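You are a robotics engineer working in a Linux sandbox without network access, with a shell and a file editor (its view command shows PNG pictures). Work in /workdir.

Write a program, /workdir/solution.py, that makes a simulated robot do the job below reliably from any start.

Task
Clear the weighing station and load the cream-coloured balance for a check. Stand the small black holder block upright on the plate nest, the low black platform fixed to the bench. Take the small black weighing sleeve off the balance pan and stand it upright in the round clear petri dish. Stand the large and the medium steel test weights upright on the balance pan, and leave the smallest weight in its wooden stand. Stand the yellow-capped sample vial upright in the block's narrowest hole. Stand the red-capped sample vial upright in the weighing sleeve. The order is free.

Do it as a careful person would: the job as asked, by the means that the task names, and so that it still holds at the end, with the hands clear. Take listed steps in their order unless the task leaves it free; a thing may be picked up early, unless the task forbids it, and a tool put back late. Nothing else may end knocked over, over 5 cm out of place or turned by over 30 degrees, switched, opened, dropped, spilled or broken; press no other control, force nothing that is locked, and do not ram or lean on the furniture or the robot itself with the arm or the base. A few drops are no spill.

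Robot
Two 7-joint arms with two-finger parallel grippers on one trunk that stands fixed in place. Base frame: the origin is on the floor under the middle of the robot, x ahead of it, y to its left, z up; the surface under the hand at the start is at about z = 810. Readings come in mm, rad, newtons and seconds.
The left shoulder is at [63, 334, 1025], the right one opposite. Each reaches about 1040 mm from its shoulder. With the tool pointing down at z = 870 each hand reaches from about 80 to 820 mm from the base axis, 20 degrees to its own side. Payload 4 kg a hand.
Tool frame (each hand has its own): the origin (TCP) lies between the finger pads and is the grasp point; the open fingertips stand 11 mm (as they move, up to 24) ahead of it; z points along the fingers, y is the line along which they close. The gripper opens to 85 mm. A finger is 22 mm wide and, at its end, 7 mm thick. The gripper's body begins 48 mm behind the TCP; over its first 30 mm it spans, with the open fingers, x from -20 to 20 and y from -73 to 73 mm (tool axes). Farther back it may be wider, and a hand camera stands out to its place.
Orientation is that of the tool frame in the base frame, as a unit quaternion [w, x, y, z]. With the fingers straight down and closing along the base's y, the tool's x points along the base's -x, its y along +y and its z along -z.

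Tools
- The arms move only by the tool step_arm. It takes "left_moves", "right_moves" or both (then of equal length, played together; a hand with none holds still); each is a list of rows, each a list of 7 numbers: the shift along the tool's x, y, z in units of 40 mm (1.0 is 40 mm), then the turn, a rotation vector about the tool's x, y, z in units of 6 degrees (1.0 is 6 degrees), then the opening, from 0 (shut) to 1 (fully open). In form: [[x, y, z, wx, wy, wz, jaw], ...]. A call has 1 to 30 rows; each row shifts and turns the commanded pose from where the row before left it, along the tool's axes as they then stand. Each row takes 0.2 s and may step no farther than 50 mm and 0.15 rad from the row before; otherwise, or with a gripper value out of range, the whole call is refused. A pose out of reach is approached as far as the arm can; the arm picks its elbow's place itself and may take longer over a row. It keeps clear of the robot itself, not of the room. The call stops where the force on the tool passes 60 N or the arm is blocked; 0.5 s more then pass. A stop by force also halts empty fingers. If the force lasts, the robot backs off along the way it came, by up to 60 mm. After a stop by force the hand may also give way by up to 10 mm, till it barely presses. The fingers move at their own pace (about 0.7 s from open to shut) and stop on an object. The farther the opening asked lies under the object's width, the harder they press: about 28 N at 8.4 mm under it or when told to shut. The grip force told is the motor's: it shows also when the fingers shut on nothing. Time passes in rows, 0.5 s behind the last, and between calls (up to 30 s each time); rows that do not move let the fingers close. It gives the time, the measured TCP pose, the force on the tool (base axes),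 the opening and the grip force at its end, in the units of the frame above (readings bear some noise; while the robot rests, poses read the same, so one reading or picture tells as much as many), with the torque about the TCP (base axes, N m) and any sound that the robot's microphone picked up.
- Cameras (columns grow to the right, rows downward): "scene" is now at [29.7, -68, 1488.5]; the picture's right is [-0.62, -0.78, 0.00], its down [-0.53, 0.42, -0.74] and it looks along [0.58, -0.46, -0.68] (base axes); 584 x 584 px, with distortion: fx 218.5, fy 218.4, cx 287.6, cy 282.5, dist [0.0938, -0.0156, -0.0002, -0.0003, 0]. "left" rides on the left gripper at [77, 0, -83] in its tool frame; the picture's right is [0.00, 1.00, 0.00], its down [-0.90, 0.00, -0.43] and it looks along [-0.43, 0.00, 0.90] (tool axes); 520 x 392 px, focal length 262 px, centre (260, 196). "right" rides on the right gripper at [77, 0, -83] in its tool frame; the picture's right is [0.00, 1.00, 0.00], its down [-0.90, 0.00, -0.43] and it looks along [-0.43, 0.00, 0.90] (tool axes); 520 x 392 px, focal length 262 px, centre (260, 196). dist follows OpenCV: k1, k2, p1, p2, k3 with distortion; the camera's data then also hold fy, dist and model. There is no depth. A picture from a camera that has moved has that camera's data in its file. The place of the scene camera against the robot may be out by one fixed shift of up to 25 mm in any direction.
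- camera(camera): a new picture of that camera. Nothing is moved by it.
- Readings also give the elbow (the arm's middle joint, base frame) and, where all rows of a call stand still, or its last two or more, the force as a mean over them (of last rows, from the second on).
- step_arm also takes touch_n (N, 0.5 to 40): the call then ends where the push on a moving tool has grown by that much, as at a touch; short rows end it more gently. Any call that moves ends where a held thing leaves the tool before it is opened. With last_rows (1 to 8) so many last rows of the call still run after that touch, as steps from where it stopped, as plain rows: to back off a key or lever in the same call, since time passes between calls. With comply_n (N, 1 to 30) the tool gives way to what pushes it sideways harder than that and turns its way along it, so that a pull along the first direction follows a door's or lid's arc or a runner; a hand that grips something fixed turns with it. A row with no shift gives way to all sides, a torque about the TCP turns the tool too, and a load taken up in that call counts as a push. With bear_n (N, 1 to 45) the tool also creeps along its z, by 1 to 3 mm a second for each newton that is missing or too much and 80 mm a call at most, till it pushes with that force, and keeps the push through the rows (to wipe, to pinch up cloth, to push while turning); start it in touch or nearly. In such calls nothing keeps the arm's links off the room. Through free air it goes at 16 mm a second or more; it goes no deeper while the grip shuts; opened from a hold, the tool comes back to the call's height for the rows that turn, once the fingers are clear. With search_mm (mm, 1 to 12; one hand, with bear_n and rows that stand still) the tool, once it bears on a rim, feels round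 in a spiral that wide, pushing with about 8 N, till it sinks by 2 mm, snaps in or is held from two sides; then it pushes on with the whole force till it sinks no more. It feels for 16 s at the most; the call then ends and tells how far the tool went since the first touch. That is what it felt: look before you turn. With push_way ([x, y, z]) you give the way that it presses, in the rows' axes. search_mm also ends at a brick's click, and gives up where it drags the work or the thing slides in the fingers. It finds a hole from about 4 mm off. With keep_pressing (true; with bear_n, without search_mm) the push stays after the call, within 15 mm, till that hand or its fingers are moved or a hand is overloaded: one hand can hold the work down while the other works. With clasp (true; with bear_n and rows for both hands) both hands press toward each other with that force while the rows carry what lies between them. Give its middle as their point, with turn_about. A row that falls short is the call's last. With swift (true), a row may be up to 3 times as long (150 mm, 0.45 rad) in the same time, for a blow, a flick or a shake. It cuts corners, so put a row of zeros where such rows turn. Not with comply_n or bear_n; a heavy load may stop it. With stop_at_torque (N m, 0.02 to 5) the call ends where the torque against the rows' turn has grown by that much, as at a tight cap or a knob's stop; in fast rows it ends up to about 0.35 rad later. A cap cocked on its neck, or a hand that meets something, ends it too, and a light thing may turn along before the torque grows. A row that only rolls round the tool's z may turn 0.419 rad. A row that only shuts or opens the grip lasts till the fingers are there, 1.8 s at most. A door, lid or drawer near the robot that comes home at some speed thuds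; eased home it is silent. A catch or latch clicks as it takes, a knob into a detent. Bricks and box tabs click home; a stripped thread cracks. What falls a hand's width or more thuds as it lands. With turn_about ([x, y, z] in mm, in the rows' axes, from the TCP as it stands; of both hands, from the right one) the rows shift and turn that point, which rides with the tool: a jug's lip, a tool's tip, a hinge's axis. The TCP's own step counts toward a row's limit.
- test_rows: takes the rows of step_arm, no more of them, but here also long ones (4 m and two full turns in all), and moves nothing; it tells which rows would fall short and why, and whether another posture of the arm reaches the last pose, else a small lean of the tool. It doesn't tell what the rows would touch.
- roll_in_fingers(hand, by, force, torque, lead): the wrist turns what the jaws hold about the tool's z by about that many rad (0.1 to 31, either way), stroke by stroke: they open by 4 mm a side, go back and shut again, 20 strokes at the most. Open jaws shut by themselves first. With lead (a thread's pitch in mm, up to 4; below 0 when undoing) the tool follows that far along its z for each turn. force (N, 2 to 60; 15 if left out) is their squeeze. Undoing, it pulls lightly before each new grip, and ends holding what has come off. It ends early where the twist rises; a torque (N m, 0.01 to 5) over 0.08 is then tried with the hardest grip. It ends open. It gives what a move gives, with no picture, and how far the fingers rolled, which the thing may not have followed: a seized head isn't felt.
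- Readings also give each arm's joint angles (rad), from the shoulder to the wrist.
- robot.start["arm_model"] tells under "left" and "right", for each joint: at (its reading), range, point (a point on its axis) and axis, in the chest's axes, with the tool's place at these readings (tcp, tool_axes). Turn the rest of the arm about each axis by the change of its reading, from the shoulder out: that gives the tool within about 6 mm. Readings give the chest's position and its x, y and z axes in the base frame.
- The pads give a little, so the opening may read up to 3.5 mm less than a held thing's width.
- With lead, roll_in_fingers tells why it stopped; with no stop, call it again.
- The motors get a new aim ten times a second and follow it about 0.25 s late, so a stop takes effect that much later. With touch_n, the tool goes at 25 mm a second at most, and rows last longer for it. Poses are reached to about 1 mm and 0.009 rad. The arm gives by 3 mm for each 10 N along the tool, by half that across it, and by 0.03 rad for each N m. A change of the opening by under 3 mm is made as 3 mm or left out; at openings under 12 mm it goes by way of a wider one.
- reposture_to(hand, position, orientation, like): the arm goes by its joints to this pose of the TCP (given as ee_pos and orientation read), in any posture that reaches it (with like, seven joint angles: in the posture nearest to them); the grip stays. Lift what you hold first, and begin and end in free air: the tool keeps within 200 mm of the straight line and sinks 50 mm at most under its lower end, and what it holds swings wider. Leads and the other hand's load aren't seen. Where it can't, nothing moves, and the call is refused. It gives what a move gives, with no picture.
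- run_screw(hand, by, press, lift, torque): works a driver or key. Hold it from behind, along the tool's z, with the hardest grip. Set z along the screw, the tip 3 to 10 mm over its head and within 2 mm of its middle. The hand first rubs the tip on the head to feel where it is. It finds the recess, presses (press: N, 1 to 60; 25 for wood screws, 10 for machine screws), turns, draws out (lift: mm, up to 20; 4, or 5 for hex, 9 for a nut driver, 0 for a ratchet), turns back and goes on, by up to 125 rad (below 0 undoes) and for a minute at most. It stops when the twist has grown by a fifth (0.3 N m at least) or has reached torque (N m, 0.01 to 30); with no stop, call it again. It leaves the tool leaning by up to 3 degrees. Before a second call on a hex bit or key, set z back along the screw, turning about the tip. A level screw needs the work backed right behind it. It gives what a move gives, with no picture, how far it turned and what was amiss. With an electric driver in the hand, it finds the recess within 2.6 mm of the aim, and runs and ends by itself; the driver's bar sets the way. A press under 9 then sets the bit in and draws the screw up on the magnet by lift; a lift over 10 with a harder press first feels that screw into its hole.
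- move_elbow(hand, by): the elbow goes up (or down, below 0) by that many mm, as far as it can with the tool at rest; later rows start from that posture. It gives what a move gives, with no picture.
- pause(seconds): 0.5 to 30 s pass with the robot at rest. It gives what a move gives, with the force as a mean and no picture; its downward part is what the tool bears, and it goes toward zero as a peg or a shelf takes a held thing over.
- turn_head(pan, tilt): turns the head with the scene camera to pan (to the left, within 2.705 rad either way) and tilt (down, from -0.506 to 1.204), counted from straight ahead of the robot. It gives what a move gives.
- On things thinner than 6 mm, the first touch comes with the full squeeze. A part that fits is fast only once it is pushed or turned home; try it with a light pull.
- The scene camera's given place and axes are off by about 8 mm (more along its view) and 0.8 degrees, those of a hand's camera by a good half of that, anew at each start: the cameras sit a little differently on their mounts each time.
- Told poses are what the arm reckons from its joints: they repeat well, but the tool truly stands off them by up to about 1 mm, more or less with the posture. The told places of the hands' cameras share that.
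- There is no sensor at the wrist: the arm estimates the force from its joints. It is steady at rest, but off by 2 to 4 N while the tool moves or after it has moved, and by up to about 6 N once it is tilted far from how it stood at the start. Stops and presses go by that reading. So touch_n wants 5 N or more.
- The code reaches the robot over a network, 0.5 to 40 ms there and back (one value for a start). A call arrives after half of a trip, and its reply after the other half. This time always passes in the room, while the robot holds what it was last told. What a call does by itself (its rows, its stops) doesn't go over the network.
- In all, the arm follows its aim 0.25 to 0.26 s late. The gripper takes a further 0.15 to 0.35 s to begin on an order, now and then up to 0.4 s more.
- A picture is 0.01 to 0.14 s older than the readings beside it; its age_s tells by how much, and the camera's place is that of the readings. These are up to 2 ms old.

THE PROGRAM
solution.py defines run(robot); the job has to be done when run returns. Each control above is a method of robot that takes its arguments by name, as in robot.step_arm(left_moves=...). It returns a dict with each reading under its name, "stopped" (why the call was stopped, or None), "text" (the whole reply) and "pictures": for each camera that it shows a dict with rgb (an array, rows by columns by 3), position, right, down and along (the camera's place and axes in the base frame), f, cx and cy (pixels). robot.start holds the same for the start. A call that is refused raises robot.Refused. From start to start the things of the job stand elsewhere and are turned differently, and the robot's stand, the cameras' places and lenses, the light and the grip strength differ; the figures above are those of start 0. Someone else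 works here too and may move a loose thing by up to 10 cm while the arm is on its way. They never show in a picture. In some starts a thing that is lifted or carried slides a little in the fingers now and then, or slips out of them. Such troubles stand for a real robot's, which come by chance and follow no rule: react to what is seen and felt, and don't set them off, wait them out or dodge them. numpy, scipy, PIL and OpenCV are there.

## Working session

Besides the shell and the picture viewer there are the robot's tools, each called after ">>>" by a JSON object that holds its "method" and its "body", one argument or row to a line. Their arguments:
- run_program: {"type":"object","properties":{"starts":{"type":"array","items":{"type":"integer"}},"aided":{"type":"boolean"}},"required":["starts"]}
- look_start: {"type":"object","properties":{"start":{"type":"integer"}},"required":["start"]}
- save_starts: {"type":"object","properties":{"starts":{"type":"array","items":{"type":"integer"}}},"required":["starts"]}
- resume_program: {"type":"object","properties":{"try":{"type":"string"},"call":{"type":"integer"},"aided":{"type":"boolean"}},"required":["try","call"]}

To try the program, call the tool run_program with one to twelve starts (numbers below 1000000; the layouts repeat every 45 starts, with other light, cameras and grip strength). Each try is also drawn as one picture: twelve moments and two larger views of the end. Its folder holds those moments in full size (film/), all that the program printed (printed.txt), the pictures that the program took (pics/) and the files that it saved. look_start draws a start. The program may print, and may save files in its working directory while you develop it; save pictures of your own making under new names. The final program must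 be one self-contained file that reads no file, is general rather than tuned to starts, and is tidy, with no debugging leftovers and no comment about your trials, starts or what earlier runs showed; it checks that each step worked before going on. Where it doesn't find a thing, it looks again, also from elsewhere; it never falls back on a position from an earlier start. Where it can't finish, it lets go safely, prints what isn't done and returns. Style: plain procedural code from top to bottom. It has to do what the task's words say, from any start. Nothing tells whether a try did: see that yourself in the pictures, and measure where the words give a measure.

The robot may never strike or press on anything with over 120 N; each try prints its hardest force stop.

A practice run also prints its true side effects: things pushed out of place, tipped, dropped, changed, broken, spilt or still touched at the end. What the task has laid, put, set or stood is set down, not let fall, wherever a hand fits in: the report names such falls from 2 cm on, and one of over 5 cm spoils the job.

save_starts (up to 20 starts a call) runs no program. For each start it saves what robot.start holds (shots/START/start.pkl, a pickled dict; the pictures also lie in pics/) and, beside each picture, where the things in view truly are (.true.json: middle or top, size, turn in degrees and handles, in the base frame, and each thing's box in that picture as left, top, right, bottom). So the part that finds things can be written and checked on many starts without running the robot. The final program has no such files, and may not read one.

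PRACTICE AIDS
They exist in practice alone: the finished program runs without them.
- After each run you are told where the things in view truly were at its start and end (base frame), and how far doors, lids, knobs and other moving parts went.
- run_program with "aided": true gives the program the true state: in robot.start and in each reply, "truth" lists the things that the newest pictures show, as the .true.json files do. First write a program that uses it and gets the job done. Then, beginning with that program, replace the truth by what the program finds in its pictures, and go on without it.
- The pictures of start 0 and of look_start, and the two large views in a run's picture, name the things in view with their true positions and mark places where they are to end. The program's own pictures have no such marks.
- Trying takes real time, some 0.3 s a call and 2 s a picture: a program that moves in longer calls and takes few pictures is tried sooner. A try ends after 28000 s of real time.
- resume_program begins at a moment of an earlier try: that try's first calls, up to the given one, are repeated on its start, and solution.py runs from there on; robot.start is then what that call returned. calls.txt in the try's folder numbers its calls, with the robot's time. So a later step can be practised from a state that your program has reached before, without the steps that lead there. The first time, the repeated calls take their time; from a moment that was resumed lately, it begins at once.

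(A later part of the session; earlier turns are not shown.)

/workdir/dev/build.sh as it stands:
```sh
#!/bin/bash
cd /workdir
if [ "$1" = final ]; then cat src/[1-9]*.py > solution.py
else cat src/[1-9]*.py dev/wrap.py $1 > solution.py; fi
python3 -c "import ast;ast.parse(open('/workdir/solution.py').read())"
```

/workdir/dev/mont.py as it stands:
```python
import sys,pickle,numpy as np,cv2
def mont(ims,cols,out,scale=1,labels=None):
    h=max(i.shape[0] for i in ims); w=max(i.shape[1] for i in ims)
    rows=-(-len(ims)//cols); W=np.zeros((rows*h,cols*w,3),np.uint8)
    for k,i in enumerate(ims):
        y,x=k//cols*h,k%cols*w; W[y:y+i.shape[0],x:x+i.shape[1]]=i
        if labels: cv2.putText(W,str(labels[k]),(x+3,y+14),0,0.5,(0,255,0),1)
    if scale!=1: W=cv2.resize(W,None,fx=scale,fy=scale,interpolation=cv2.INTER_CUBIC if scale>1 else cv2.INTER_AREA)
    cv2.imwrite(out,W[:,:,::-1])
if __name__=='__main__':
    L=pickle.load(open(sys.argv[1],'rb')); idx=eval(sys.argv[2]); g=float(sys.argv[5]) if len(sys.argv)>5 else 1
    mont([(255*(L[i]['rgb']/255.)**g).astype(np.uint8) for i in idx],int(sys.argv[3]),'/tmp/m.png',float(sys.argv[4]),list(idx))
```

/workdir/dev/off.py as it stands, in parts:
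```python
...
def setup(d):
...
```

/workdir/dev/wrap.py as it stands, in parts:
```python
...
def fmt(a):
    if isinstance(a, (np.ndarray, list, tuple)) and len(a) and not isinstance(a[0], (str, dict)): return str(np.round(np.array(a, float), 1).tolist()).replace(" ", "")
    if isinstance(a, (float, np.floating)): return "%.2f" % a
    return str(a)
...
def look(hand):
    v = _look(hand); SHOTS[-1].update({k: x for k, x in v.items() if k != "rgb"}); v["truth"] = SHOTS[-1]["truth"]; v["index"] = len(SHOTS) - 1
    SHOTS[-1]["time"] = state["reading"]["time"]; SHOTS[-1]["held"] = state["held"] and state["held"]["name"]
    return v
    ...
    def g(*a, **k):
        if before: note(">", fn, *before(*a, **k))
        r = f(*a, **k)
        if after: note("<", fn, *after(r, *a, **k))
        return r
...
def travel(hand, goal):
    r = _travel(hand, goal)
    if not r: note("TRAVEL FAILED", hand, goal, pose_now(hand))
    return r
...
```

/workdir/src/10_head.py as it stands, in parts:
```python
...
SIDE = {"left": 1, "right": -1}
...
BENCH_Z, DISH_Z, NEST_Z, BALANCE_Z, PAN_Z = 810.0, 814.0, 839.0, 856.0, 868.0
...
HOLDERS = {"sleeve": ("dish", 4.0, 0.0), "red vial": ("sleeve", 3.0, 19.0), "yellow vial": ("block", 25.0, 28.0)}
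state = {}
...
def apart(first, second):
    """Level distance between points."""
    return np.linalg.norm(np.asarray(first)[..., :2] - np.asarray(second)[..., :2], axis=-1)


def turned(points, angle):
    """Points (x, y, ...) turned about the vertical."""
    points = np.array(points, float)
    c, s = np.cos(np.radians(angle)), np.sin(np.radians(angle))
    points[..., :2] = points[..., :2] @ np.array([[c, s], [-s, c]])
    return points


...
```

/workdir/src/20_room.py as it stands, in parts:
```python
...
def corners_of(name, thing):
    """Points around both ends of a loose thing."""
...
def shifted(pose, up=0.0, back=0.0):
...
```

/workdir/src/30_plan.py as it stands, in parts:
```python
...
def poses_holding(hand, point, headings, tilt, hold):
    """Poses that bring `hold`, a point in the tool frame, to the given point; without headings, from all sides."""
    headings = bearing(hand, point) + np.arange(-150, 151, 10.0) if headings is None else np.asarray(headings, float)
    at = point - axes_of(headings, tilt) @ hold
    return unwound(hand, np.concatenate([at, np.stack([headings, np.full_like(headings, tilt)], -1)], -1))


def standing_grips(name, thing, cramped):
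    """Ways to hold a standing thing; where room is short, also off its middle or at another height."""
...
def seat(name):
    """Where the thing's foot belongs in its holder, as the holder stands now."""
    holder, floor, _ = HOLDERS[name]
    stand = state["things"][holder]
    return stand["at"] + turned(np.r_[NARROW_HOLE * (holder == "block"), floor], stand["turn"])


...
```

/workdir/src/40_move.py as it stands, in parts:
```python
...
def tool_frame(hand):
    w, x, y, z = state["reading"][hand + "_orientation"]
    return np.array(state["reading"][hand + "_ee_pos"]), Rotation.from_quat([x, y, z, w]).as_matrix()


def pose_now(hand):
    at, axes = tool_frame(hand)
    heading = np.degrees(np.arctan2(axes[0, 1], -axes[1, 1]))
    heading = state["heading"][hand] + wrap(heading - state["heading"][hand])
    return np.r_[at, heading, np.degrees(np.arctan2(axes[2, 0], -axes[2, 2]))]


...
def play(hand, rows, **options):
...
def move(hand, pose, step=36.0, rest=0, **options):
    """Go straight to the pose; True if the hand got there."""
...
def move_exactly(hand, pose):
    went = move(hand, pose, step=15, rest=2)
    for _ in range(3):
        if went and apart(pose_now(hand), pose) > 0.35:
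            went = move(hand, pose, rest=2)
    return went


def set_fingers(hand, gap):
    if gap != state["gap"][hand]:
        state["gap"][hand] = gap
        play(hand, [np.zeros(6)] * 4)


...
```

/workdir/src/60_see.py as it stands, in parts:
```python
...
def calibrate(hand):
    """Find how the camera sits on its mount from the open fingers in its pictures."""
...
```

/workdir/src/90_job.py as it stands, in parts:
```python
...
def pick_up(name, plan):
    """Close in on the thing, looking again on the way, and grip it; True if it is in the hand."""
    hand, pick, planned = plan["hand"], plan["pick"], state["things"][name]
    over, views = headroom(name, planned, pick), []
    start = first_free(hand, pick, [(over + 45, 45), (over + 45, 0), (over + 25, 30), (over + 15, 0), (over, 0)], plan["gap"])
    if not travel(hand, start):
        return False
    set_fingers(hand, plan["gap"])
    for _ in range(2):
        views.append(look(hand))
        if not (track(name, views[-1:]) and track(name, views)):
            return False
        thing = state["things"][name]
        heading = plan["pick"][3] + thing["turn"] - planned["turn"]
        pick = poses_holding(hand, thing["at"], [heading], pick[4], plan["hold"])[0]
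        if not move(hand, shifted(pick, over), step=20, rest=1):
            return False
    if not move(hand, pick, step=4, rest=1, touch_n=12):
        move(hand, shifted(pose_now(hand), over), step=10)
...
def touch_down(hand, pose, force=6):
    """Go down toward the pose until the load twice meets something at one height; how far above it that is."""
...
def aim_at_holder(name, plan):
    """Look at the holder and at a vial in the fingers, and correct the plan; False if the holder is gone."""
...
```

```bash
cd /workdir; awk '/t208 p29 > set_down/,/t263 p30/' runs/010_start23/log.txt | sed 's/stopped in row/STOP/; s/(\(right\|left\) hand): //; s/the force on the tool changed/touch/; s/q \[[^]]*\]//' | cut -c1-170; grep '^##' runs/010_start23/log.txt | grep -vE 'r 3 sure|identify' | cut -c1-160 | sed -n 80,125p
```

```text
## t208 p29 > set_down yellow vial 9
122 step r 3 t209.4 [457.0,-643.0,974.9] F [0.5,0.0,-1.0] gap 14.3 21.1   
123 step r 7 t212.1 [290.6,-699.6,973.3] F [-0.2,-0.8,-0.1] gap 14.3 20.4   
124 step r 1 t212.8 [291.0,-697.3,971.7] F [-0.1,-1.1,0.0] gap 14.3 20.5   
## t213 p30   measure block views 1 r 7 sure 2.45 bench [1.1,-1.3,839.0] shift [-0.2,-0.2] err[-0.4,-1.7] dturn -0.4 
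## t213 p30   measure yellow vial views 1 r 7 sure 2.40 bench [-51.3,16.0,914.5] shift [-1.1,0.0] err[0.2,-0.6] tilt 1 in hand
126 step r 4 t214.2 [325.9,-715.5,971.4] F [-1.7,0.6,-0.9] gap 14.3 20.9   
127 step r 3 t215.4 [325.8,-714.8,961.0] F [-1.1,-0.1,-0.6] gap 14.3 20.6   
128 step r 3 t216.5 [324.9,-714.2,961.2] F [-0.4,-0.7,-0.8] gap 14.3 20.8   
129 step r 3 t217.6 [325.6,-714.7,960.9] F [-1.1,-0.1,-1.5] gap 14.3 20.5   
130 step r 30 t220.5 [325.2,-715.2,949.3] F [0.8,-0.4,0.0] gap 14.3 21.2  STOP 12 touch by as much as was asked; the commanded pose now  
131 step r 4 t221.8 [325.3,-715.2,949.3] F [0.8,-0.4,0.0] gap 14.3 20.6   
132 step r 1 t222.5 [325.3,-715.2,951.6] F [0.5,-1.2,-1.5] gap 14.0 20.9   
133 step r 27 t224.0 [325.2,-715.6,949.5] F [-0.6,-0.6,-0.7] gap 14.0 21.3  STOP 5 touch by as much as was asked; the commanded pose now l 
## t224 p30 < touch_down 28.25
134 step r 4 t225.3 [326.0,-714.9,949.5] F [-0.4,-0.8,-1.0] gap 14.0 20.0   
135 step r 1 t226.1 [326.2,-714.6,952.6] F [-0.3,-0.6,-1.4] gap 14.0 20.6   
136 step r 1 t226.8 [326.1,-716.3,953.7] F [-0.6,0.4,0.0] gap 14.0 20.7   
137 step r 3 t227.9 [326.9,-714.7,952.0] F [-0.9,-0.7,-1.1] gap 14.0 20.7   
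138 step r 3 t229.0 [326.5,-715.2,953.3] F [0.4,0.5,-0.5] gap 14.0 20.4   
139 step r 29 t230.8 [326.7,-715.4,949.6] F [-0.5,0.1,0.4] gap 14.0 20.8  STOP 6 touch by as much as was asked; the commanded pose now l 
140 step r 4 t232.1 [326.7,-715.5,949.6] F [-0.6,0.2,0.5] gap 14.0 21.1   
141 step r 1 t232.8 [326.2,-715.6,951.6] F [-0.7,0.1,-1.2] gap 14.0 21.1   
142 step r 27 t234.4 [327.1,-715.1,949.5] F [-0.9,0.9,-1.1] gap 14.0 20.9  STOP 5 touch by as much as was asked; the commanded pose now l 
## t234 p30 < touch_down 28.25
143 step r 4 t235.7 [327.0,-715.2,949.5] F [-0.8,0.9,-1.1] gap 14.0 20.5   
144 step r 1 t236.4 [327.2,-715.3,952.6] F [-0.6,0.0,-2.0] gap 14.0 20.8   
145 step r 1 t237.2 [323.7,-714.0,953.3] F [-0.2,-0.1,-1.7] gap 14.0 20.8   
146 step r 3 t238.3 [323.7,-714.0,953.3] F [-0.4,-0.9,-1.6] gap 14.0 20.6   
147 step r 29 t240.0 [323.7,-714.6,949.4] F [-0.7,-0.2,-0.7] gap 14.0 20.8  STOP 6 touch by as much as was asked; the commanded pose now l 
148 step r 4 t241.3 [323.7,-714.6,949.4] F [-0.8,-0.1,-0.6] gap 14.0 20.4   
149 step r 1 t242.0 [323.5,-714.2,952.4] F [-1.0,0.8,-1.5] gap 14.0 20.8   
150 step r 28 t243.6 [324.2,-714.5,949.4] F [-1.1,0.3,-0.2] gap 14.0 20.7  STOP 5 touch by as much as was asked; the commanded pose now l 
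## t244 p30 < touch_down 28.15
151 step r 4 t244.9 [324.2,-714.6,949.4] F [-1.1,0.2,-0.2] gap 14.0 20.3   
152 step r 1 t245.6 [323.7,-714.3,953.0] F [0.9,-0.5,-1.7] gap 14.0 21.0   
153 step r 1 t246.3 [326.2,-713.4,953.1] F [0.4,-0.3,-1.8] gap 14.0 21.3   
154 step r 3 t247.4 [326.0,-713.4,952.7] F [-0.3,0.3,-2.0] gap 14.0 21.0   
155 step r 28 t248.8 [326.2,-713.5,949.4] F [-1.1,0.6,-0.5] gap 14.0 20.9  STOP 4 touch by as much as was asked; the commanded pose now l 
156 step r 4 t250.1 [326.2,-713.6,949.4] F [-1.0,0.6,-0.6] gap 14.0 21.3   
157 step r 1 t250.8 [325.7,-713.2,952.1] F [-0.3,-0.2,-1.9] gap 14.0 20.6   
158 step r 28 t252.4 [326.0,-713.5,950.0] F [0.6,0.4,-1.3] gap 14.0 20.8  STOP 5 touch by as much as was asked; the commanded pose now l 
## t252 p30 < touch_down 28.75
159 step r 4 t253.7 [326.1,-713.5,950.0] F [0.6,0.5,-1.5] gap 14.0 20.8   
160 step r 1 t254.4 [326.0,-713.3,952.9] F [0.3,0.0,-2.4] gap 14.0 20.8   
161 step r 1 t255.1 [325.5,-715.4,953.5] F [-0.3,0.1,-1.4] gap 14.0 21.0   
162 step r 3 t256.3 [324.1,-716.8,953.6] F [0.1,0.1,-1.4] gap 14.0 20.8   
163 step r 3 t257.4 [324.9,-716.0,953.6] F [-1.1,-0.4,-0.2] gap 14.0 21.1   
164 step r 29 t259.2 [325.1,-716.2,949.7] F [-0.9,-0.1,0.0] gap 14.0 20.9  STOP 7 touch by as much as was asked; the commanded pose now l 
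165 step r 4 t260.6 [325.1,-716.3,949.7] F [-0.8,-0.1,-0.1] gap 14.0 20.7   
166 step r 1 t261.3 [324.7,-715.8,952.4] F [-0.7,-0.5,-1.1] gap 14.0 20.6   
167 step r 28 t262.8 [324.7,-716.1,949.5] F [-0.4,-0.5,0.1] gap 14.0 21.4  STOP 5 touch by as much as was asked; the commanded pose now l 
## t263 p30 < touch_down 28.25
## t501 p40   measure medium weight views 1 r 7 sure 2.37 bench [-106.0,551.4,810.0] shift [-0.9,-1.4] err[-0.9,1.7] 
## t501 p40   measure medium weight views 2 r 7 sure 2.44 bench [-105.6,552.2,810.0] shift [0.4,0.8] err[-0.5,2.5] 
## t507 p40 < pick_up True 17.50
## t507 p40 > set_down medium weight 9
## t524 p40 < touch_down -2.64
## t529 p41   measure medium weight views 1 r 7 sure 2.17 bench [275.6,473.1,868.0] shift [-0.9,0.1] err[-2.1,1.4] 
## t529 p41 < set_down held False 31.50
## t529 p41 > carry yellow vial right pick [343.8,-844.7,867.3,-30.8,30.0] place [324.5,-717.0,921.3,-5.1,30.0] cost 0.60 final True gap 29.00
## t544 p42   measure yellow vial views 1 r 7 sure 3.12 bench [1.2,-131.3,810.0] shift [0.1,0.1] err[0.1,-0.7] 
## t544 p42   measure yellow vial views 1 r 7 sure 3.12 bench [1.2,-131.3,810.0] shift [0.0,0.0] err[0.1,-0.7] 
## t546 p43   measure yellow vial views 1 r 7 sure 2.85 bench [1.2,-131.8,810.0] shift [0.0,-0.5] err[0.1,-1.2] 
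## t546 p43   measure yellow vial views 2 r 7 sure 3.29 bench [1.1,-131.5,810.0] shift [-0.1,0.2] err[-0.1,-0.9] 
## t552 p43 < pick_up True 14.70
## t552 p43 > set_down yellow vial 9
## t555 p44   measure block views 1 r 7 sure 2.49 bench [1.0,-0.9,839.0] shift [-0.1,0.4] err[-0.5,-0.3] dturn 0.0 
## t555 p44   measure yellow vial views 1 r 7 sure 2.60 bench [-57.7,1.9,914.2] shift [-0.5,-0.8] err[0.8,-0.7] tilt 1 in hand
## t566 p44 < touch_down 27.79
## t576 p44 < touch_down 27.59
## t586 p44 < touch_down 27.79
## t596 p44 < touch_down 27.59
## t608 p44 < touch_down 27.69
## t620 p44 < touch_down 27.19
## t632 p44 < touch_down 27.79
## t645 p44 < touch_down 26.69
## t657 p44 < touch_down 27.99
## t670 p44 < touch_down 27.39
## t681 p44 < touch_down 27.29
## t694 p44 < touch_down 24.99
## t707 p44 < touch_down 27.09
## t717 p44 < touch_down 25.49
## t727 p44 < touch_down 24.79
## t730 p44 < set_down held True 14.30
## t730 p44 > set_down yellow vial 35
## t748 p44 < touch_down -5.31
## t753 p45   measure yellow vial views 1 r 7 sure 0.99 bench [8.0,-135.3,810.0] shift [8.0,-5.2] err[13.8,-9.7] tilt 90 
## t753 p45 > forget yellow vial
## t753 p45 < set_down held False 28.30
## t753 p45 > search_around [-0.0,-130.0,825.0] ['yellow vial']
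## t766 p49   measure yellow vial views 2 r 7 sure 0.18 bench [87.3,-246.6,810.0] shift [-7.1,-2.1] err[93.4,-120.8] tilt 90 
## t772 p51   measure yellow vial views 2 r 7 sure 0.80 bench [-16.2,-123.2,810.0] shift [2.0,-5.4] err[-10.4,2.3] tilt 90 
## t832 p65   measure yellow vial views 2 r 7 sure 0.23 bench [80.8,432.4,810.0] shift [-6.8,-4.8] err[-267.7,482.2] 
## t837 p67   measure yellow vial views 2 r 7 sure 0.47 bench [147.0,-185.0,810.0] shift [7.5,-2.0] err[153.0,-59.0] tilt 90 
## t837 p67 > search_around [40.0,565.0,830.0] ['yellow vial']
## t847 p69 > search_around [170.0,500.0,830.0] ['yellow vial']
## t852 p71 > search_around [45.0,435.0,830.0] ['yellow vial']
## t872 p75   measure yellow vial views 2 r 7 sure 0.60 bench [132.3,471.7,810.0] shift [-2.1,3.0] err[-216.3,521.5] 
```

```bash
cd /workdir; cat > /tmp/a.py <<'E'
exec(open('/workdir/dev/off.py').read())
V=setup('/workdir/runs/010_start23')
ims=[]
for i in (30,44,45):
    v=V[i]; ims.append(cv2.resize((255*(v['rgb']/255.)**.6).astype(np.uint8)[60:392,130:390],None,fx=2,fy=2,interpolation=cv2.INTER_CUBIC))
    print(i,v['at'],[ (t['name'],t.get('centre',t.get('top')),t.get('tilt'),t['size']) for t in v['truth'] if t['name'] in('sample vial','holder block narrow hole','vial holder block')])
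mont(ims,3,'/tmp/m.png')
print(state['mount'],state['D']['mount'])
for s in (1,6,15):
    V=setup(f'/workdir/runs/010_start{s}'); print(s,state['D']['mount'])
    for h in SIDE:
        state['finger views'][h]=[v for v in V if v['hand']==h and v['gap']>84.6]; calibrate(h); print('  all',h,len(state['finger views'][h]),state['mount'][h])
E
python3 /tmp/a.py
```

```text
30 [ 291.29 -698.79  971.87] [('vial holder block', [349.0, -716.0, 865.0], 0, [46.0, 51.0, 53.0]), ('sample vial', [296.0, -700.0, 937.0], 1, [15.0, 15.0, 46.0]), ('holder block narrow hole', [330.0, -716.0, 864.0], None, [16.0, 16.0]), ('sample vial', [404.0, -416.0, 833.0], 0, [15.0, 15.0, 46.0])]
44 [ 285.84 -714.51  971.45] [('vial holder block', [349.0, -717.0, 865.0], 0, [46.0, 51.0, 53.0]), ('sample vial', [289.0, -714.0, 937.0], 1, [15.0, 15.0, 46.0]), ('holder block narrow hole', [330.0, -717.0, 864.0], None, [16.0, 16.0]), ('sample vial', [695.0, -766.0, 840.0], 0, [15.0, 15.0, 46.0]), ('sample vial', [180.0, -915.0, 836.0], 0, [15.0, 15.0, 46.0])]
45 [ 344.72 -844.64  892.48] [('vial holder block', [340.0, -715.0, 865.0], 0, [46.0, 51.0, 53.0]), ('sample vial', [342.0, -842.0, 817.0], 90, [15.0, 15.0, 46.0]), ('sample vial', [695.0, -766.0, 840.0], 0, [15.0, 15.0, 46.0])]
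{'left': array([-3.53,  1.48,  3.47,  0.33,  0.24,  0.18]), 'right': array([ 2.28,  2.93, -5.44,  0.08, -0.15, -0.7 ])} {'left': array([-3.53,  1.48,  3.47,  0.33,  0.24,  0.18]), 'right': array([ 2.29,  2.96, -5.45,  0.1 , -0.15, -0.7 ])}
1 {'left': array([ 1.66,  0.88,  1.61, -0.01,  0.41, -0.02]), 'right': array([ 0.76, -2.28,  8.19, -0.31,  0.1 , -0.18])}
  all left 25 [1.76 1.03 1.5  0.1  0.38 0.02]
  all right 26 [ 0.73 -2.26  8.14 -0.29  0.11 -0.19]
6 {'left': array([-2.93, -1.07,  1.09,  0.15,  0.69,  0.33]), 'right': array([ 1.73,  2.76,  0.51, -0.16,  0.63, -0.38])}
  all left 22 [-2.92 -1.03  1.07  0.18  0.68  0.33]
  all right 5 [ 1.82  2.89  0.48 -0.08  0.59 -0.36]
15 {'left': array([-7.04,  3.05,  6.6 ,  0.04,  0.12,  0.05]), 'right': array([0.18, 0.29, 4.06, 0.31, 0.2 , 0.27])}
  all left 9 [-7.15  3.22  6.55  0.17  0.16  0.01]
  all right 22 [0.26 0.38 4.06 0.37 0.16 0.28]
```

View /tmp/m.png

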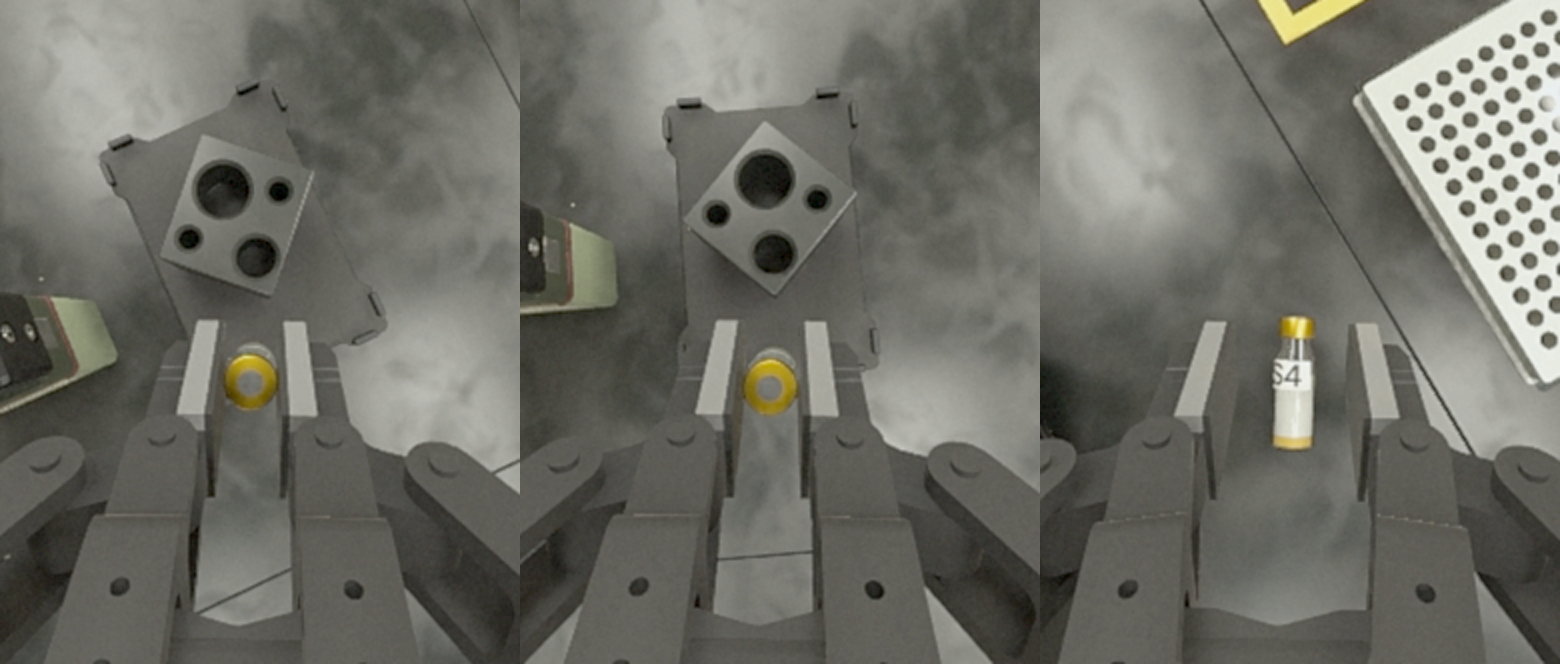

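```bash
cd /workdir; python3 - <<'E'
p='/workdir/src/90_job.py'; s=open(p).read()
s=s.replace('''    if not travel(hand, start):
        return False
    set_fingers(hand, plan["gap"])
''','''    set_fingers(hand, plan["gap"])
    if not travel(hand, start):
        return False
''')
open(p,'w').write(s)
E
cat > dev/exp_base.py <<'E'

def resume(robot, hand, heading, gap=0.0, name="yellow vial"):
    state.update({"robot": robot, "reading": robot.start, "bench": None, "things": {}, "lost": {}, "held": dict(name=name, hand=hand, load=None), "failed": [], "tries": {}, "heading": {hand: heading}, "gap": {hand: gap},
                  "told mount": {}, "mount": {}, "finger views": {"left": [], "right": []}})
def show(hand, tag, truth=False):
    r = state["reading"]; out = [tag, fmt(pose_now(hand)), "F", fmt(r[hand + "_contact_force"]), "gap", r[hand + "_finger_gap"], (r["stopped"] or "")[:20]]
    if truth:
        for t in look(hand)["truth"]:
            if t["name"] in ("sample vial", "holder block narrow hole", "weighing sleeve") and apart(t.get("centre", t.get("top")), pose_now(hand)) < 40: out += [t["name"][-4:], fmt(t.get("centre", t.get("top"))), t.get("tilt")]
    print(*out)
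E
cat > /tmp/exp.py <<'E'
def _run(robot):
    h = "right"; resume(robot, h, -25); show(h, "start", True)
    p = pose_now(h); p[:3] = [325.4, -715.0, 921.3]
    move_exactly(h, shifted(p, 33))
    for f in (6, 10, 14, 18, 24):
        move(h, shifted(p, 10), step=1.0, touch_n=f); show(h, f, True)
        print(state["reading"]["text"][-330:] if f == 6 else "")
        if not state["reading"]["stopped"]: break
E
cat dev/exp_base.py /tmp/exp.py > /tmp/e.py; dev/build.sh /tmp/e.py; sed -n 125,131p runs/010_start23/calls.txt | cut -c1-150
```

```text
125 212.9 s camera
126 214.2 s step_arm
127 215.4 s step_arm
128 216.5 s step_arm
129 217.6 s step_arm
130 220.5 s step_arm
131 221.8 s step_arm
```

>>> {"method": "resume_program", "body": {
  "try": "010_start23",
  "call": 129,
  "aided": true
}}

```text
start 23: the program ran to its end; ended at 234 s after 12 calls; force stops 0; side effects: sample is still touched; picture: runs/011_start23/film.png
truly, at the start (base frame, mm): vial holder block middle [682.0, -378.0, 836.0], turned 79.0 degrees; plate nest top [346.0, -716.0, 839.0], turned 0.0 degrees; weighing sleeve top [629.0, -242.0, 871.0], turned 6.0 degrees; petri dish top [696.0, -765.0, 814.0], turned 75.0 degrees; hundred gram test weight middle [241.0, -539.0, 829.0], turned -22.0 degrees; weighing pan top [642.0, -253.0, 868.0], turned 0.0 degrees; fifty gram test weight middle [241.0, -167.0, 825.0], turned 134.0 degrees; sample vial middle [460.0, -648.0, 833.0], turned 161.0 degrees; holder block narrow hole top [666.0, -388.0, 835.0], turned 79.0 degrees; sample vial middle [404.0, -416.0, 833.0], turned 0.0 degrees; glass vial middle [337.0, -599.0, 962.0], turned 30.0 degrees; rear clamp jaw middle [337.0, -577.0, 925.0], slid to -1.1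 (shut -1.0, open 3.0); vial cap middle [374.0, -193.0, 946.0], turned -53.0 degrees; vial cap middle [354.0, -193.0, 946.0], turned 165.0 degrees; vial cap middle [394.0, -193.0, 946.0], turned -58.0 degrees; vial cap middle [334.0, -193.0, 946.0], turned -30.0 degrees
truly, at the end (base frame, mm): vial holder block middle [345.0, -720.0, 869.0], turned 47.0 degrees; plate nest top [346.0, -716.0, 839.0], turned 0.0 degrees; weighing sleeve top [696.0, -766.0, 817.0], turned -6.0 degrees; petri dish top [696.0, -765.0, 814.0], turned 75.0 degrees; hundred gram test weight middle [241.0, -539.0, 829.0], turned -22.0 degrees; weighing pan top [642.0, -253.0, 868.0], turned 0.0 degrees; fifty gram test weight middle [241.0, -167.0, 825.0], turned 134.0 degrees; sample vial middle [327.0, -723.0, 913.0], turned -156.0 degrees; holder block narrow hole top [327.0, -720.0, 865.0], turned 47.0 degrees; sample vial middle [404.0, -416.0, 833.0], turned 0.0 degrees; front clamp jaw middle [337.0, -620.0, 925.0], slid to -1.1 (shut -1.0, open 3.0); glass vial middle [337.0, -599.0, 962.0], turned 30.0 degrees; rear clamp jaw middle [337.0, -577.0, 925.0], slid to -1.1 (shut -1.0, open 3.0); vial clamp module middle [337.0, -592.0, 875.0], turned 0.0 degrees; air hose middle [392.0, -486.0, 838.0]; clamp sensor lead middle [376.0, -485.0, 821.0]
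truly, parts that move: rear clamp jaw slides from -1 (shut) to 3 (open) mm: -1.1 at the start, -1.1 to -1.1 on the way, -1.1 at the end; front clamp jaw slides from -1 (shut) to 3 (open) mm: -1.1 at the start, -1.1 to -1.1 on the way, -1.1 at the end; balance calibrate key slides from 0 (shut) to 2 (open) mm: -0 at the start, -0 to -0 on the way, -0 at the end; emergency stop slides from 0 (shut) to 6 (open) mm: 0 at the start, 0 to 0 on the way, 0 at the end; clamp valve turns from 0 (shut) to 90 (open) degrees: 0 at the start, 0 to 0 on the way, 0 at the end; balance tare key slides from 0 (shut) to 2 (open) mm: -0 at the start, -0 to -0 on the way, -0 at the end; balance power key slides from 0 (shut) to 2 (open) mm: -0 at the start, -0 to -0 on the way, -0 at the end
start [325.6,-714.8,961.1,-24.8,29.7] F [-1.1,-0.1,-1.5] gap 14.3  vial [331.0,-717.0,927.0] 0
6 [324.4,-715.3,949.4,-24.8,29.7] F [0.5,-0.1,0.0] gap 14.0 stopped in row 10 (r vial [329.0,-718.0,915.0] 2
t the tool's z of: [4.712, -3.491]
chest position: [-0.1, -0.0, 1024.7]
chest axes: [[1.0, 0.0, 0.0], [0.0, 1.0, 0.0], [0.0, 0.0, 1.0]]
head pan, tilt: [-0.745, 0.859]
stopped in row 10 (right hand): the force on the tool changed by as much as was asked; the commanded pose now lies on the row's line, as far along as the tool got
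10 [324.6,-715.6,949.4,-24.6,29.8] F [-0.1,0.1,-0.2] gap 14.0 stopped in row 8 (ri vial [330.0,-718.0,915.0] 2

14 [324.1,-716.1,949.3,-24.8,30.1] F [-0.1,-0.1,-0.3] gap 14.0 stopped in row 11 (r vial [329.0,-719.0,915.0] 3

18 [325.7,-715.6,949.4,-24.9,29.6] F [-0.3,0.9,1.8] gap 14.0 stopped in row 12 (r vial [330.0,-718.0,915.0] 4

24 [323.5,-718.6,942.9,-24.7,30.6] F [-1.6,-0.6,20.0] gap 15.7  vial [327.0,-723.0,913.0] 11

sim 234 s, cpu 0 s, 6 pictures, tries
```

```bash
cd /workdir; cat > /tmp/exp.py <<'E'
def _run(robot):
    h = "right"; resume(robot, h, -25); show(h, "start", True)
    p = pose_now(h); p[:3] = [325.4, -715.0, 921.3]
    for dx, dy in [(0, 0), (2, 0), (-2, 0), (0, -2), (0, 3), (2.5,2.5)]:
        q = p + [dx, dy, 0, 0, 0]
        move_exactly(h, shifted(q, 31)); t = state["reading"]["time"]
        down = (tool_frame(h)[1].T @ [0, 0, -1]).tolist()
        play(h, [np.zeros(6)] * 5, bear_n=5, search_mm=5, push_way=down); show(h, (dx, dy), True)
        print("   %.1f s" % (state["reading"]["time"] - t), state["reading"]["text"].split("head pan")[1].split("\n", 1)[-1][:300])
        move(h, shifted(pose_now(h), p[2] + 34 - pose_now(h)[2]), step=4)
E
cat dev/exp_base.py /tmp/exp.py > /tmp/e.py; dev/build.sh /tmp/e.py
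```

```text
(no output)
```

>>> {"method": "resume_program", "body": {
  "try": "010_start23",
  "call": 129,
  "aided": true
}}

```text
start 23: the program ran to its end; ended at 316 s after 32 calls; force stops 0; side effects: sample tipped; sample is still touched; picture: runs/012_start23/film.png
truly, at the start (base frame, mm): vial holder block middle [682.0, -378.0, 836.0], turned 79.0 degrees; plate nest top [346.0, -716.0, 839.0], turned 0.0 degrees; weighing sleeve top [629.0, -242.0, 871.0], turned 6.0 degrees; petri dish top [696.0, -765.0, 814.0], turned 75.0 degrees; hundred gram test weight middle [241.0, -539.0, 829.0], turned -22.0 degrees; weighing pan top [642.0, -253.0, 868.0], turned 0.0 degrees; fifty gram test weight middle [241.0, -167.0, 825.0], turned 134.0 degrees; sample vial middle [460.0, -648.0, 833.0], turned 161.0 degrees; holder block narrow hole top [666.0, -388.0, 835.0], turned 79.0 degrees; sample vial middle [404.0, -416.0, 833.0], turned 0.0 degrees; glass vial middle [337.0, -599.0, 962.0], turned 30.0 degrees; rear clamp jaw middle [337.0, -577.0, 925.0], slid to -1.1 (shut -1.0, open 3.0); vial cap middle [374.0, -193.0, 946.0], turned -53.0 degrees; vial cap middle [354.0, -193.0, 946.0], turned 165.0 degrees; vial cap middle [394.0, -193.0, 946.0], turned -58.0 degrees; vial cap middle [334.0, -193.0, 946.0], turned -30.0 degrees
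truly, at the end (base frame, mm): vial holder block middle [377.0, -735.0, 865.0], turned 62.0 degrees; plate nest top [346.0, -716.0, 839.0], turned 0.0 degrees; weighing sleeve top [696.0, -766.0, 817.0], turned -6.0 degrees; petri dish top [696.0, -765.0, 814.0], turned 75.0 degrees; hundred gram test weight middle [241.0, -539.0, 829.0], turned -22.0 degrees; weighing pan top [642.0, -253.0, 868.0], turned 0.0 degrees; fifty gram test weight middle [241.0, -167.0, 825.0], turned 134.0 degrees; sample vial middle [348.0, -723.0, 935.0], turned -110.0 degrees; holder block narrow hole top [359.0, -740.0, 864.0], turned 62.0 degrees; sample vial middle [404.0, -416.0, 833.0], turned 0.0 degrees; front clamp jaw middle [337.0, -620.0, 925.0], slid to -1.1 (shut -1.0, open 3.0); glass vial middle [337.0, -599.0, 962.0], turned 30.0 degrees; rear clamp jaw middle [337.0, -577.0, 925.0], slid to -1.1 (shut -1.0, open 3.0); vial clamp module middle [337.0, -592.0, 875.0], turned 0.0 degrees; air hose middle [392.0, -486.0, 838.0]; clamp sensor lead middle [376.0, -485.0, 821.0]
truly, parts that move: rear clamp jaw slides from -1 (shut) to 3 (open) mm: -1.1 at the start, -1.1 to -1.1 on the way, -1.1 at the end; front clamp jaw slides from -1 (shut) to 3 (open) mm: -1.1 at the start, -1.1 to -1.1 on the way, -1.1 at the end
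start [325.6,-714.8,961.1,-24.8,29.7] F [-1.1,-0.1,-1.5] gap 14.3  vial [331.0,-717.0,927.0] 0 hole [330.0,-716.0,864.0] None
(0, 0) [326.0,-713.5,921.9,-24.9,29.9] F [-0.1,0.6,0.0] gap 14.0 stopped in row 5 (ri vial [331.0,-716.0,887.0] 1 hole [331.0,-715.0,864.0] None
   7.4 s stopped in row 5 (right hand): it sank and bears again, or is held from two sides; the commanded pose is now the measured one
(2, 0) [322.7,-714.1,943.3,-24.3,29.9] F [0.1,-0.5,-0.3] gap 12.9 stopped in row 5 (ri vial [333.0,-719.0,910.0] 24 hole [340.0,-723.0,864.0] None
   12.2 s stopped in row 5 (right hand): it sank and bears again, or is held from two sides; the commanded pose is now the measured one
(-2, 0) [328.2,-717.0,937.6,-25.1,30.0] F [0.9,1.1,3.5] gap 12.9  vial [342.0,-724.0,906.0] 43 hole [353.0,-728.0,864.0] None
   17.7 s , tilt: [-0.745, 0.859]
(0, -2) [323.5,-723.2,932.2,-25.3,31.0] F [1.6,-0.1,3.2] gap 13.3  vial [340.0,-731.0,904.0] 57 hole [352.0,-737.0,864.0] None
   18.3 s , tilt: [-0.745, 0.859]
(0, 3) [325.1,-712.2,934.2,-24.1,31.6] F [-0.8,-0.5,-0.3] gap 13.3 stopped in row 5 (ri vial [343.0,-721.0,908.0] 68 hole [354.0,-738.0,864.0] None
   8.7 s stopped in row 5 (right hand): it sank and bears again, or is held from two sides; the commanded pose is now the measured one
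(2.5, 2.5) [325.9,-712.7,920.0,-23.8,33.5] F [-0.4,0.3,1.1] gap 13.6 stopped in row 5 (ri vial [347.0,-722.0,899.0] 94
   8.6 s stopped in row 5 (right hand): it sank and bears again, or is held from two sides; the commanded pose is now the measured one
sim 316 s, cpu 1 s, 7 pictures, tries
```

```bash
cd /workdir; cat >> dev/exp_base.py <<'E'
def stir(hand, aim, top, bottom, radius, rate, per, force):
    heights = np.arange(top, bottom - 0.01, -rate)[1:]
    a = 2 * np.pi * np.arange(len(heights)) / per
    path = aim[:3] + np.column_stack([radius * np.cos(a), radius * np.sin(a), heights]); path[-1, :2] = aim[:2]
    at, axes = tool_frame(hand)
    return play(hand, [np.r_[axes.T @ step / 40, 0, 0, 0] for step in np.diff([at, *path], axis=0)], touch_n=force)
def tilt_of(hand):
    v = look(hand); c = [t for t in v["truth"] if t["name"] == "sample vial"]
    return min(c, key=lambda t: apart(t["centre"], pose_now(hand))).get("tilt")
def trials(h, name, holder, hold, heading, tilt, cases):
    depth = HOLDERS[name][2]; plan = dict(hand=h, place_hold=np.array(hold), place_tilt=tilt)
    for (dx, dy), *opt in cases:
        place = poses_holding(h, seat(name), [heading], tilt, plan["place_hold"])[0]
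        at, axes = tool_frame(h); state["held"]["load"] = (corners_of(name, dict(at=at + axes @ plan["place_hold"], turn=0, lying=False)) - at) @ axes
        move(h, shifted(pose_now(h), place[2] + depth + 22 - pose_now(h)[2]), step=6); move(h, shifted(place, depth + 22, 38))
        if not aim_at_holder(name, plan): print("lost"); return
        place = poses_holding(h, seat(name), [heading], tilt, plan["place_hold"])[0]; out = []
        for ex, ey in [(dx, dy), (0, 0), (-1.5, 0), (1.5, 0), (0, 1.5), (0, -1.5)]:
            aim = place + np.r_[turned([ex, ey], heading), 0, 0, 0]
            move(h, shifted(aim, depth + 5), step=8); move_exactly(h, shifted(aim, depth + 4))
            ok = stir(h, aim, depth + 4, depth - 4.5, *opt)
            out.append("%s %.1f %s t%s" % ("in" if ok else "STOP", pose_now(h)[2] - place[2] - depth, fmt(turned(pose_now(h)[:2] - place[:2], -heading)), tilt_of(h)))
            if ok: break
            move(h, shifted(pose_now(h), 4))
        else: print((dx, dy), opt, out); return
        rest = touch_down(h, shifted(pose_now(h), place[2] - 10 - pose_now(h)[2])) - 10
        print((dx, dy), opt, " | ".join(out), "rest %.1f" % rest)
        set_fingers(h, 29.0); move_exactly(h, poses_holding(h, seat(name), [heading], tilt, np.array(hold))[0]); set_fingers(h, 0.0)
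E
cat > /tmp/exp.py <<'E'
def _run(robot):
    h = "right"; resume(robot, h, -25)
    state["bench"] = np.array([346.5, -716, 0.]); state["mount"][h] = np.array([2.29, 2.96, -5.45, 0.1, -0.15, -0.7])
    state["things"]["block"] = dict(at=np.array([348.6, -717.5, NEST_Z]), turn=46.5, lying=False)
    hold = [g for g in standing_grips("yellow vial", {}, False) if g["tilt"] == 30][0]["hold"]
    O = [(0, 0), (1.2, 0), (-1.2, 0), (0, 1.2), (0, -1.2), (2.2, 0), (-2.2, 0), (0, 2.2), (0, -2.2)]
    trials(h, "yellow vial", "block", hold, -25, 30, [(o, 1.2, 0.3, 5, 6) for o in O] + [(o, 0, 0.3, 5, 6) for o in O[:5]])
E
cat dev/exp_base.py /tmp/exp.py > /tmp/e.py; dev/build.sh /tmp/e.py
```

```text
(no output)
```

>>> {"method": "resume_program", "body": {
  "try": "010_start23",
  "call": 129,
  "aided": true
}}

```text
start 23: the program ran to its end; ended at 608 s after 251 calls; force stops 0; side effects: sample is still touched; picture: runs/013_start23/film.png
truly, at the start (base frame, mm): vial holder block middle [682.0, -378.0, 836.0], turned 79.0 degrees; plate nest top [346.0, -716.0, 839.0], turned 0.0 degrees; weighing sleeve top [629.0, -242.0, 871.0], turned 6.0 degrees; petri dish top [696.0, -765.0, 814.0], turned 75.0 degrees; hundred gram test weight middle [241.0, -539.0, 829.0], turned -22.0 degrees; weighing pan top [642.0, -253.0, 868.0], turned 0.0 degrees; fifty gram test weight middle [241.0, -167.0, 825.0], turned 134.0 degrees; sample vial middle [460.0, -648.0, 833.0], turned 161.0 degrees; holder block narrow hole top [666.0, -388.0, 835.0], turned 79.0 degrees; sample vial middle [404.0, -416.0, 833.0], turned 0.0 degrees; glass vial middle [337.0, -599.0, 962.0], turned 30.0 degrees; rear clamp jaw middle [337.0, -577.0, 925.0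], slid to -1.1 (shut -1.0, open 3.0); vial cap middle [374.0, -193.0, 946.0], turned -53.0 degrees; vial cap middle [354.0, -193.0, 946.0], turned 165.0 degrees; vial cap middle [394.0, -193.0, 946.0], turned -58.0 degrees; vial cap middle [334.0, -193.0, 946.0], turned -30.0 degrees
truly, at the end (base frame, mm): vial holder block middle [352.0, -721.0, 865.0], turned 57.0 degrees; plate nest top [346.0, -716.0, 839.0], turned 0.0 degrees; weighing sleeve top [696.0, -766.0, 817.0], turned -6.0 degrees; petri dish top [696.0, -765.0, 814.0], turned 75.0 degrees; hundred gram test weight middle [241.0, -539.0, 829.0], turned -22.0 degrees; weighing pan top [642.0, -253.0, 868.0], turned 0.0 degrees; fifty gram test weight middle [241.0, -167.0, 825.0], turned 134.0 degrees; sample vial middle [334.0, -726.0, 919.0], turned -159.0 degrees; holder block narrow hole top [334.0, -724.0, 864.0], turned 57.0 degrees; sample vial middle [404.0, -416.0, 833.0], turned 0.0 degrees; front clamp jaw middle [337.0, -620.0, 925.0], slid to -1.1 (shut -1.0, open 3.0); glass vial middle [337.0, -599.0, 962.0], turned 30.0 degrees; rear clamp jaw middle [337.0, -577.0, 925.0], slid to -1.1 (shut -1.0, open 3.0); vial clamp module middle [337.0, -592.0, 875.0], turned 0.0 degrees; microplate lid middle [360.0, -958.0, 823.0], turned 0.0 degrees; air hose middle [392.0, -486.0, 838.0]
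truly, parts that move: rear clamp jaw slides from -1 (shut) to 3 (open) mm: -1.1 at the start, -1.1 to -1.1 on the way, -1.1 at the end; front clamp jaw slides from -1 (shut) to 3 (open) mm: -1.1 at the start, -1.1 to -1.1 on the way, -1.1 at the end
(0, 0) [1.2, 0.3, 5, 6] in -4.3 [0.8,-0.4] t2 rest 0.4
(1.2, 0) [1.2, 0.3, 5, 6] in -4.1 [2.1,-0.2] t1 rest 0.4
(-1.2, 0) [1.2, 0.3, 5, 6] in -3.5 [-0.0,0.1] t0 rest 0.5
(0, 1.2) [1.2, 0.3, 5, 6] in -3.7 [-0.0,1.4] t0 rest 0.9
(0, -1.2) [1.2, 0.3, 5, 6] in -3.6 [0.1,-0.8] t0 rest 0.3
(2.2, 0) [1.2, 0.3, 5, 6] STOP 0.1 [2.2,-0.3] t1 | in -3.1 [0.7,0.4] t0 rest 0.4
(-2.2, 0) [1.2, 0.3, 5, 6] STOP 0.7 [-0.8,-0.6] t1 | in -3.2 [0.6,0.2] t0 rest 0.8
(0, 2.2) [1.2, 0.3, 5, 6] STOP 1.0 [0.8,1.2] t0 | in -4.6 [0.5,-0.0] t0 rest 0.9
(0, -2.2) [1.2, 0.3, 5, 6] STOP 0.3 [-0.4,-3.5] t0 | in -3.9 [0.6,0.6] t0 rest 0.2
(0, 0) [0, 0.3, 5, 6] in -6.4 [-0.6,0.1] t0 rest 0.6
(1.2, 0) [0, 0.3, 5, 6] ['STOP 0.6 [1.9,-0.7] t2', 'STOP 0.4 [-0.6,0.2] t3', 'STOP 0.4 [-1.7,0.5] t3', 'STOP 0.4 [1.9,-0.0] t4', 'STOP 0.6 [-0.6,1.5] t4', 'STOP 0.8 [0.4,-2.4] t4']
sim 608 s, cpu 2 s, 31 pictures, tries
```

```bash
cd /workdir; sed -i 's/^    O = .*/    O = [(0, 0), (2.2, 0), (-2.2, 0), (0, 2.2), (0, -2.2), (1.6, 1.6), (-1.6, -1.6), (3.5, 0), (-3.5, 0)]/; s/^    trials.*/    trials(h, "yellow vial", "block", hold, -25, 30, [(o, 1.8, 0.25, 6, 6) for o in O] + [(o, 2.4, 0.25, 6, 7) for o in O])/' /tmp/exp.py; cat dev/exp_base.py /tmp/exp.py > /tmp/e.py; dev/build.sh /tmp/e.py
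```

```text
(no output)
```

>>> {"method": "resume_program", "body": {
  "try": "010_start23",
  "call": 129,
  "aided": true
}}

```text
start 23: the program ran to its end; ended at 511 s after 180 calls; force stops 0; side effects: sample is still touched; picture: runs/014_start23/film.png
truly, at the start (base frame, mm): vial holder block middle [682.0, -378.0, 836.0], turned 79.0 degrees; plate nest top [346.0, -716.0, 839.0], turned 0.0 degrees; weighing sleeve top [629.0, -242.0, 871.0], turned 6.0 degrees; petri dish top [696.0, -765.0, 814.0], turned 75.0 degrees; hundred gram test weight middle [241.0, -539.0, 829.0], turned -22.0 degrees; weighing pan top [642.0, -253.0, 868.0], turned 0.0 degrees; fifty gram test weight middle [241.0, -167.0, 825.0], turned 134.0 degrees; sample vial middle [460.0, -648.0, 833.0], turned 161.0 degrees; holder block narrow hole top [666.0, -388.0, 835.0], turned 79.0 degrees; sample vial middle [404.0, -416.0, 833.0], turned 0.0 degrees; glass vial middle [337.0, -599.0, 962.0], turned 30.0 degrees; rear clamp jaw middle [337.0, -577.0, 925.0], slid to -1.1 (shut -1.0, open 3.0); vial cap middle [374.0, -193.0, 946.0], turned -53.0 degrees; vial cap middle [354.0, -193.0, 946.0], turned 165.0 degrees; vial cap middle [394.0, -193.0, 946.0], turned -58.0 degrees; vial cap middle [334.0, -193.0, 946.0], turned -30.0 degrees
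truly, at the end (base frame, mm): vial holder block middle [358.0, -720.0, 865.0], turned 55.0 degrees; plate nest top [346.0, -716.0, 839.0], turned 0.0 degrees; weighing sleeve top [696.0, -766.0, 817.0], turned -6.0 degrees; petri dish top [696.0, -765.0, 814.0], turned 75.0 degrees; hundred gram test weight middle [241.0, -539.0, 829.0], turned -22.0 degrees; weighing pan top [642.0, -253.0, 868.0], turned 0.0 degrees; fifty gram test weight middle [241.0, -167.0, 825.0], turned 134.0 degrees; sample vial middle [331.0, -721.0, 919.0], turned -160.0 degrees; holder block narrow hole top [340.0, -723.0, 864.0], turned 55.0 degrees; sample vial middle [404.0, -416.0, 833.0], turned 0.0 degrees; front clamp jaw middle [337.0, -620.0, 925.0], slid to -1.1 (shut -1.0, open 3.0); glass vial middle [337.0, -599.0, 962.0], turned 30.0 degrees; rear clamp jaw middle [337.0, -577.0, 925.0], slid to -1.1 (shut -1.0, open 3.0); vial clamp module middle [337.0, -592.0, 875.0], turned 0.0 degrees; air hose middle [392.0, -486.0, 838.0]; clamp sensor lead middle [376.0, -485.0, 821.0]
truly, parts that move: rear clamp jaw slides from -1 (shut) to 3 (open) mm: -1.1 at the start, -1.1 to -1.1 on the way, -1.1 at the end; front clamp jaw slides from -1 (shut) to 3 (open) mm: -1.1 at the start, -1.1 to -1.1 on the way, -1.1 at the end
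(0, 0) [1.8, 0.25, 6, 6] in -4.9 [0.5,0.4] t1 rest 0.5
(2.2, 0) [1.8, 0.25, 6, 6] STOP 0.6 [2.2,-0.2] t1 | in -4.3 [-0.8,0.0] t1 rest 0.9
(-2.2, 0) [1.8, 0.25, 6, 6] in -4.2 [-2.0,-0.0] t1 rest -0.3
(0, 2.2) [1.8, 0.25, 6, 6] in -4.9 [-0.1,2.0] t1 rest 0.5
(0, -2.2) [1.8, 0.25, 6, 6] in -3.7 [-0.1,-1.7] t2 rest 2.6
(1.6, 1.6) [1.8, 0.25, 6, 6] in -5.2 [1.5,1.4] t1 rest 0.0
(-1.6, -1.6) [1.8, 0.25, 6, 6] STOP 0.2 [-0.9,-2.5] t0 | in -4.6 [0.3,0.1] t0 rest 0.3
(3.5, 0) [1.8, 0.25, 6, 6] ['STOP -0.2 [2.6,-0.3] t3', 'STOP 0.2 [0.6,-0.6] t3', 'STOP 0.5 [0.6,-0.4] t4', 'STOP 0.2 [1.0,1.1] t3', 'STOP 0.3 [0.2,-0.8] t3', 'STOP 0.1 [-0.7,-1.1] t3']
sim 511 s, cpu 1 s, 23 pictures, tries
```

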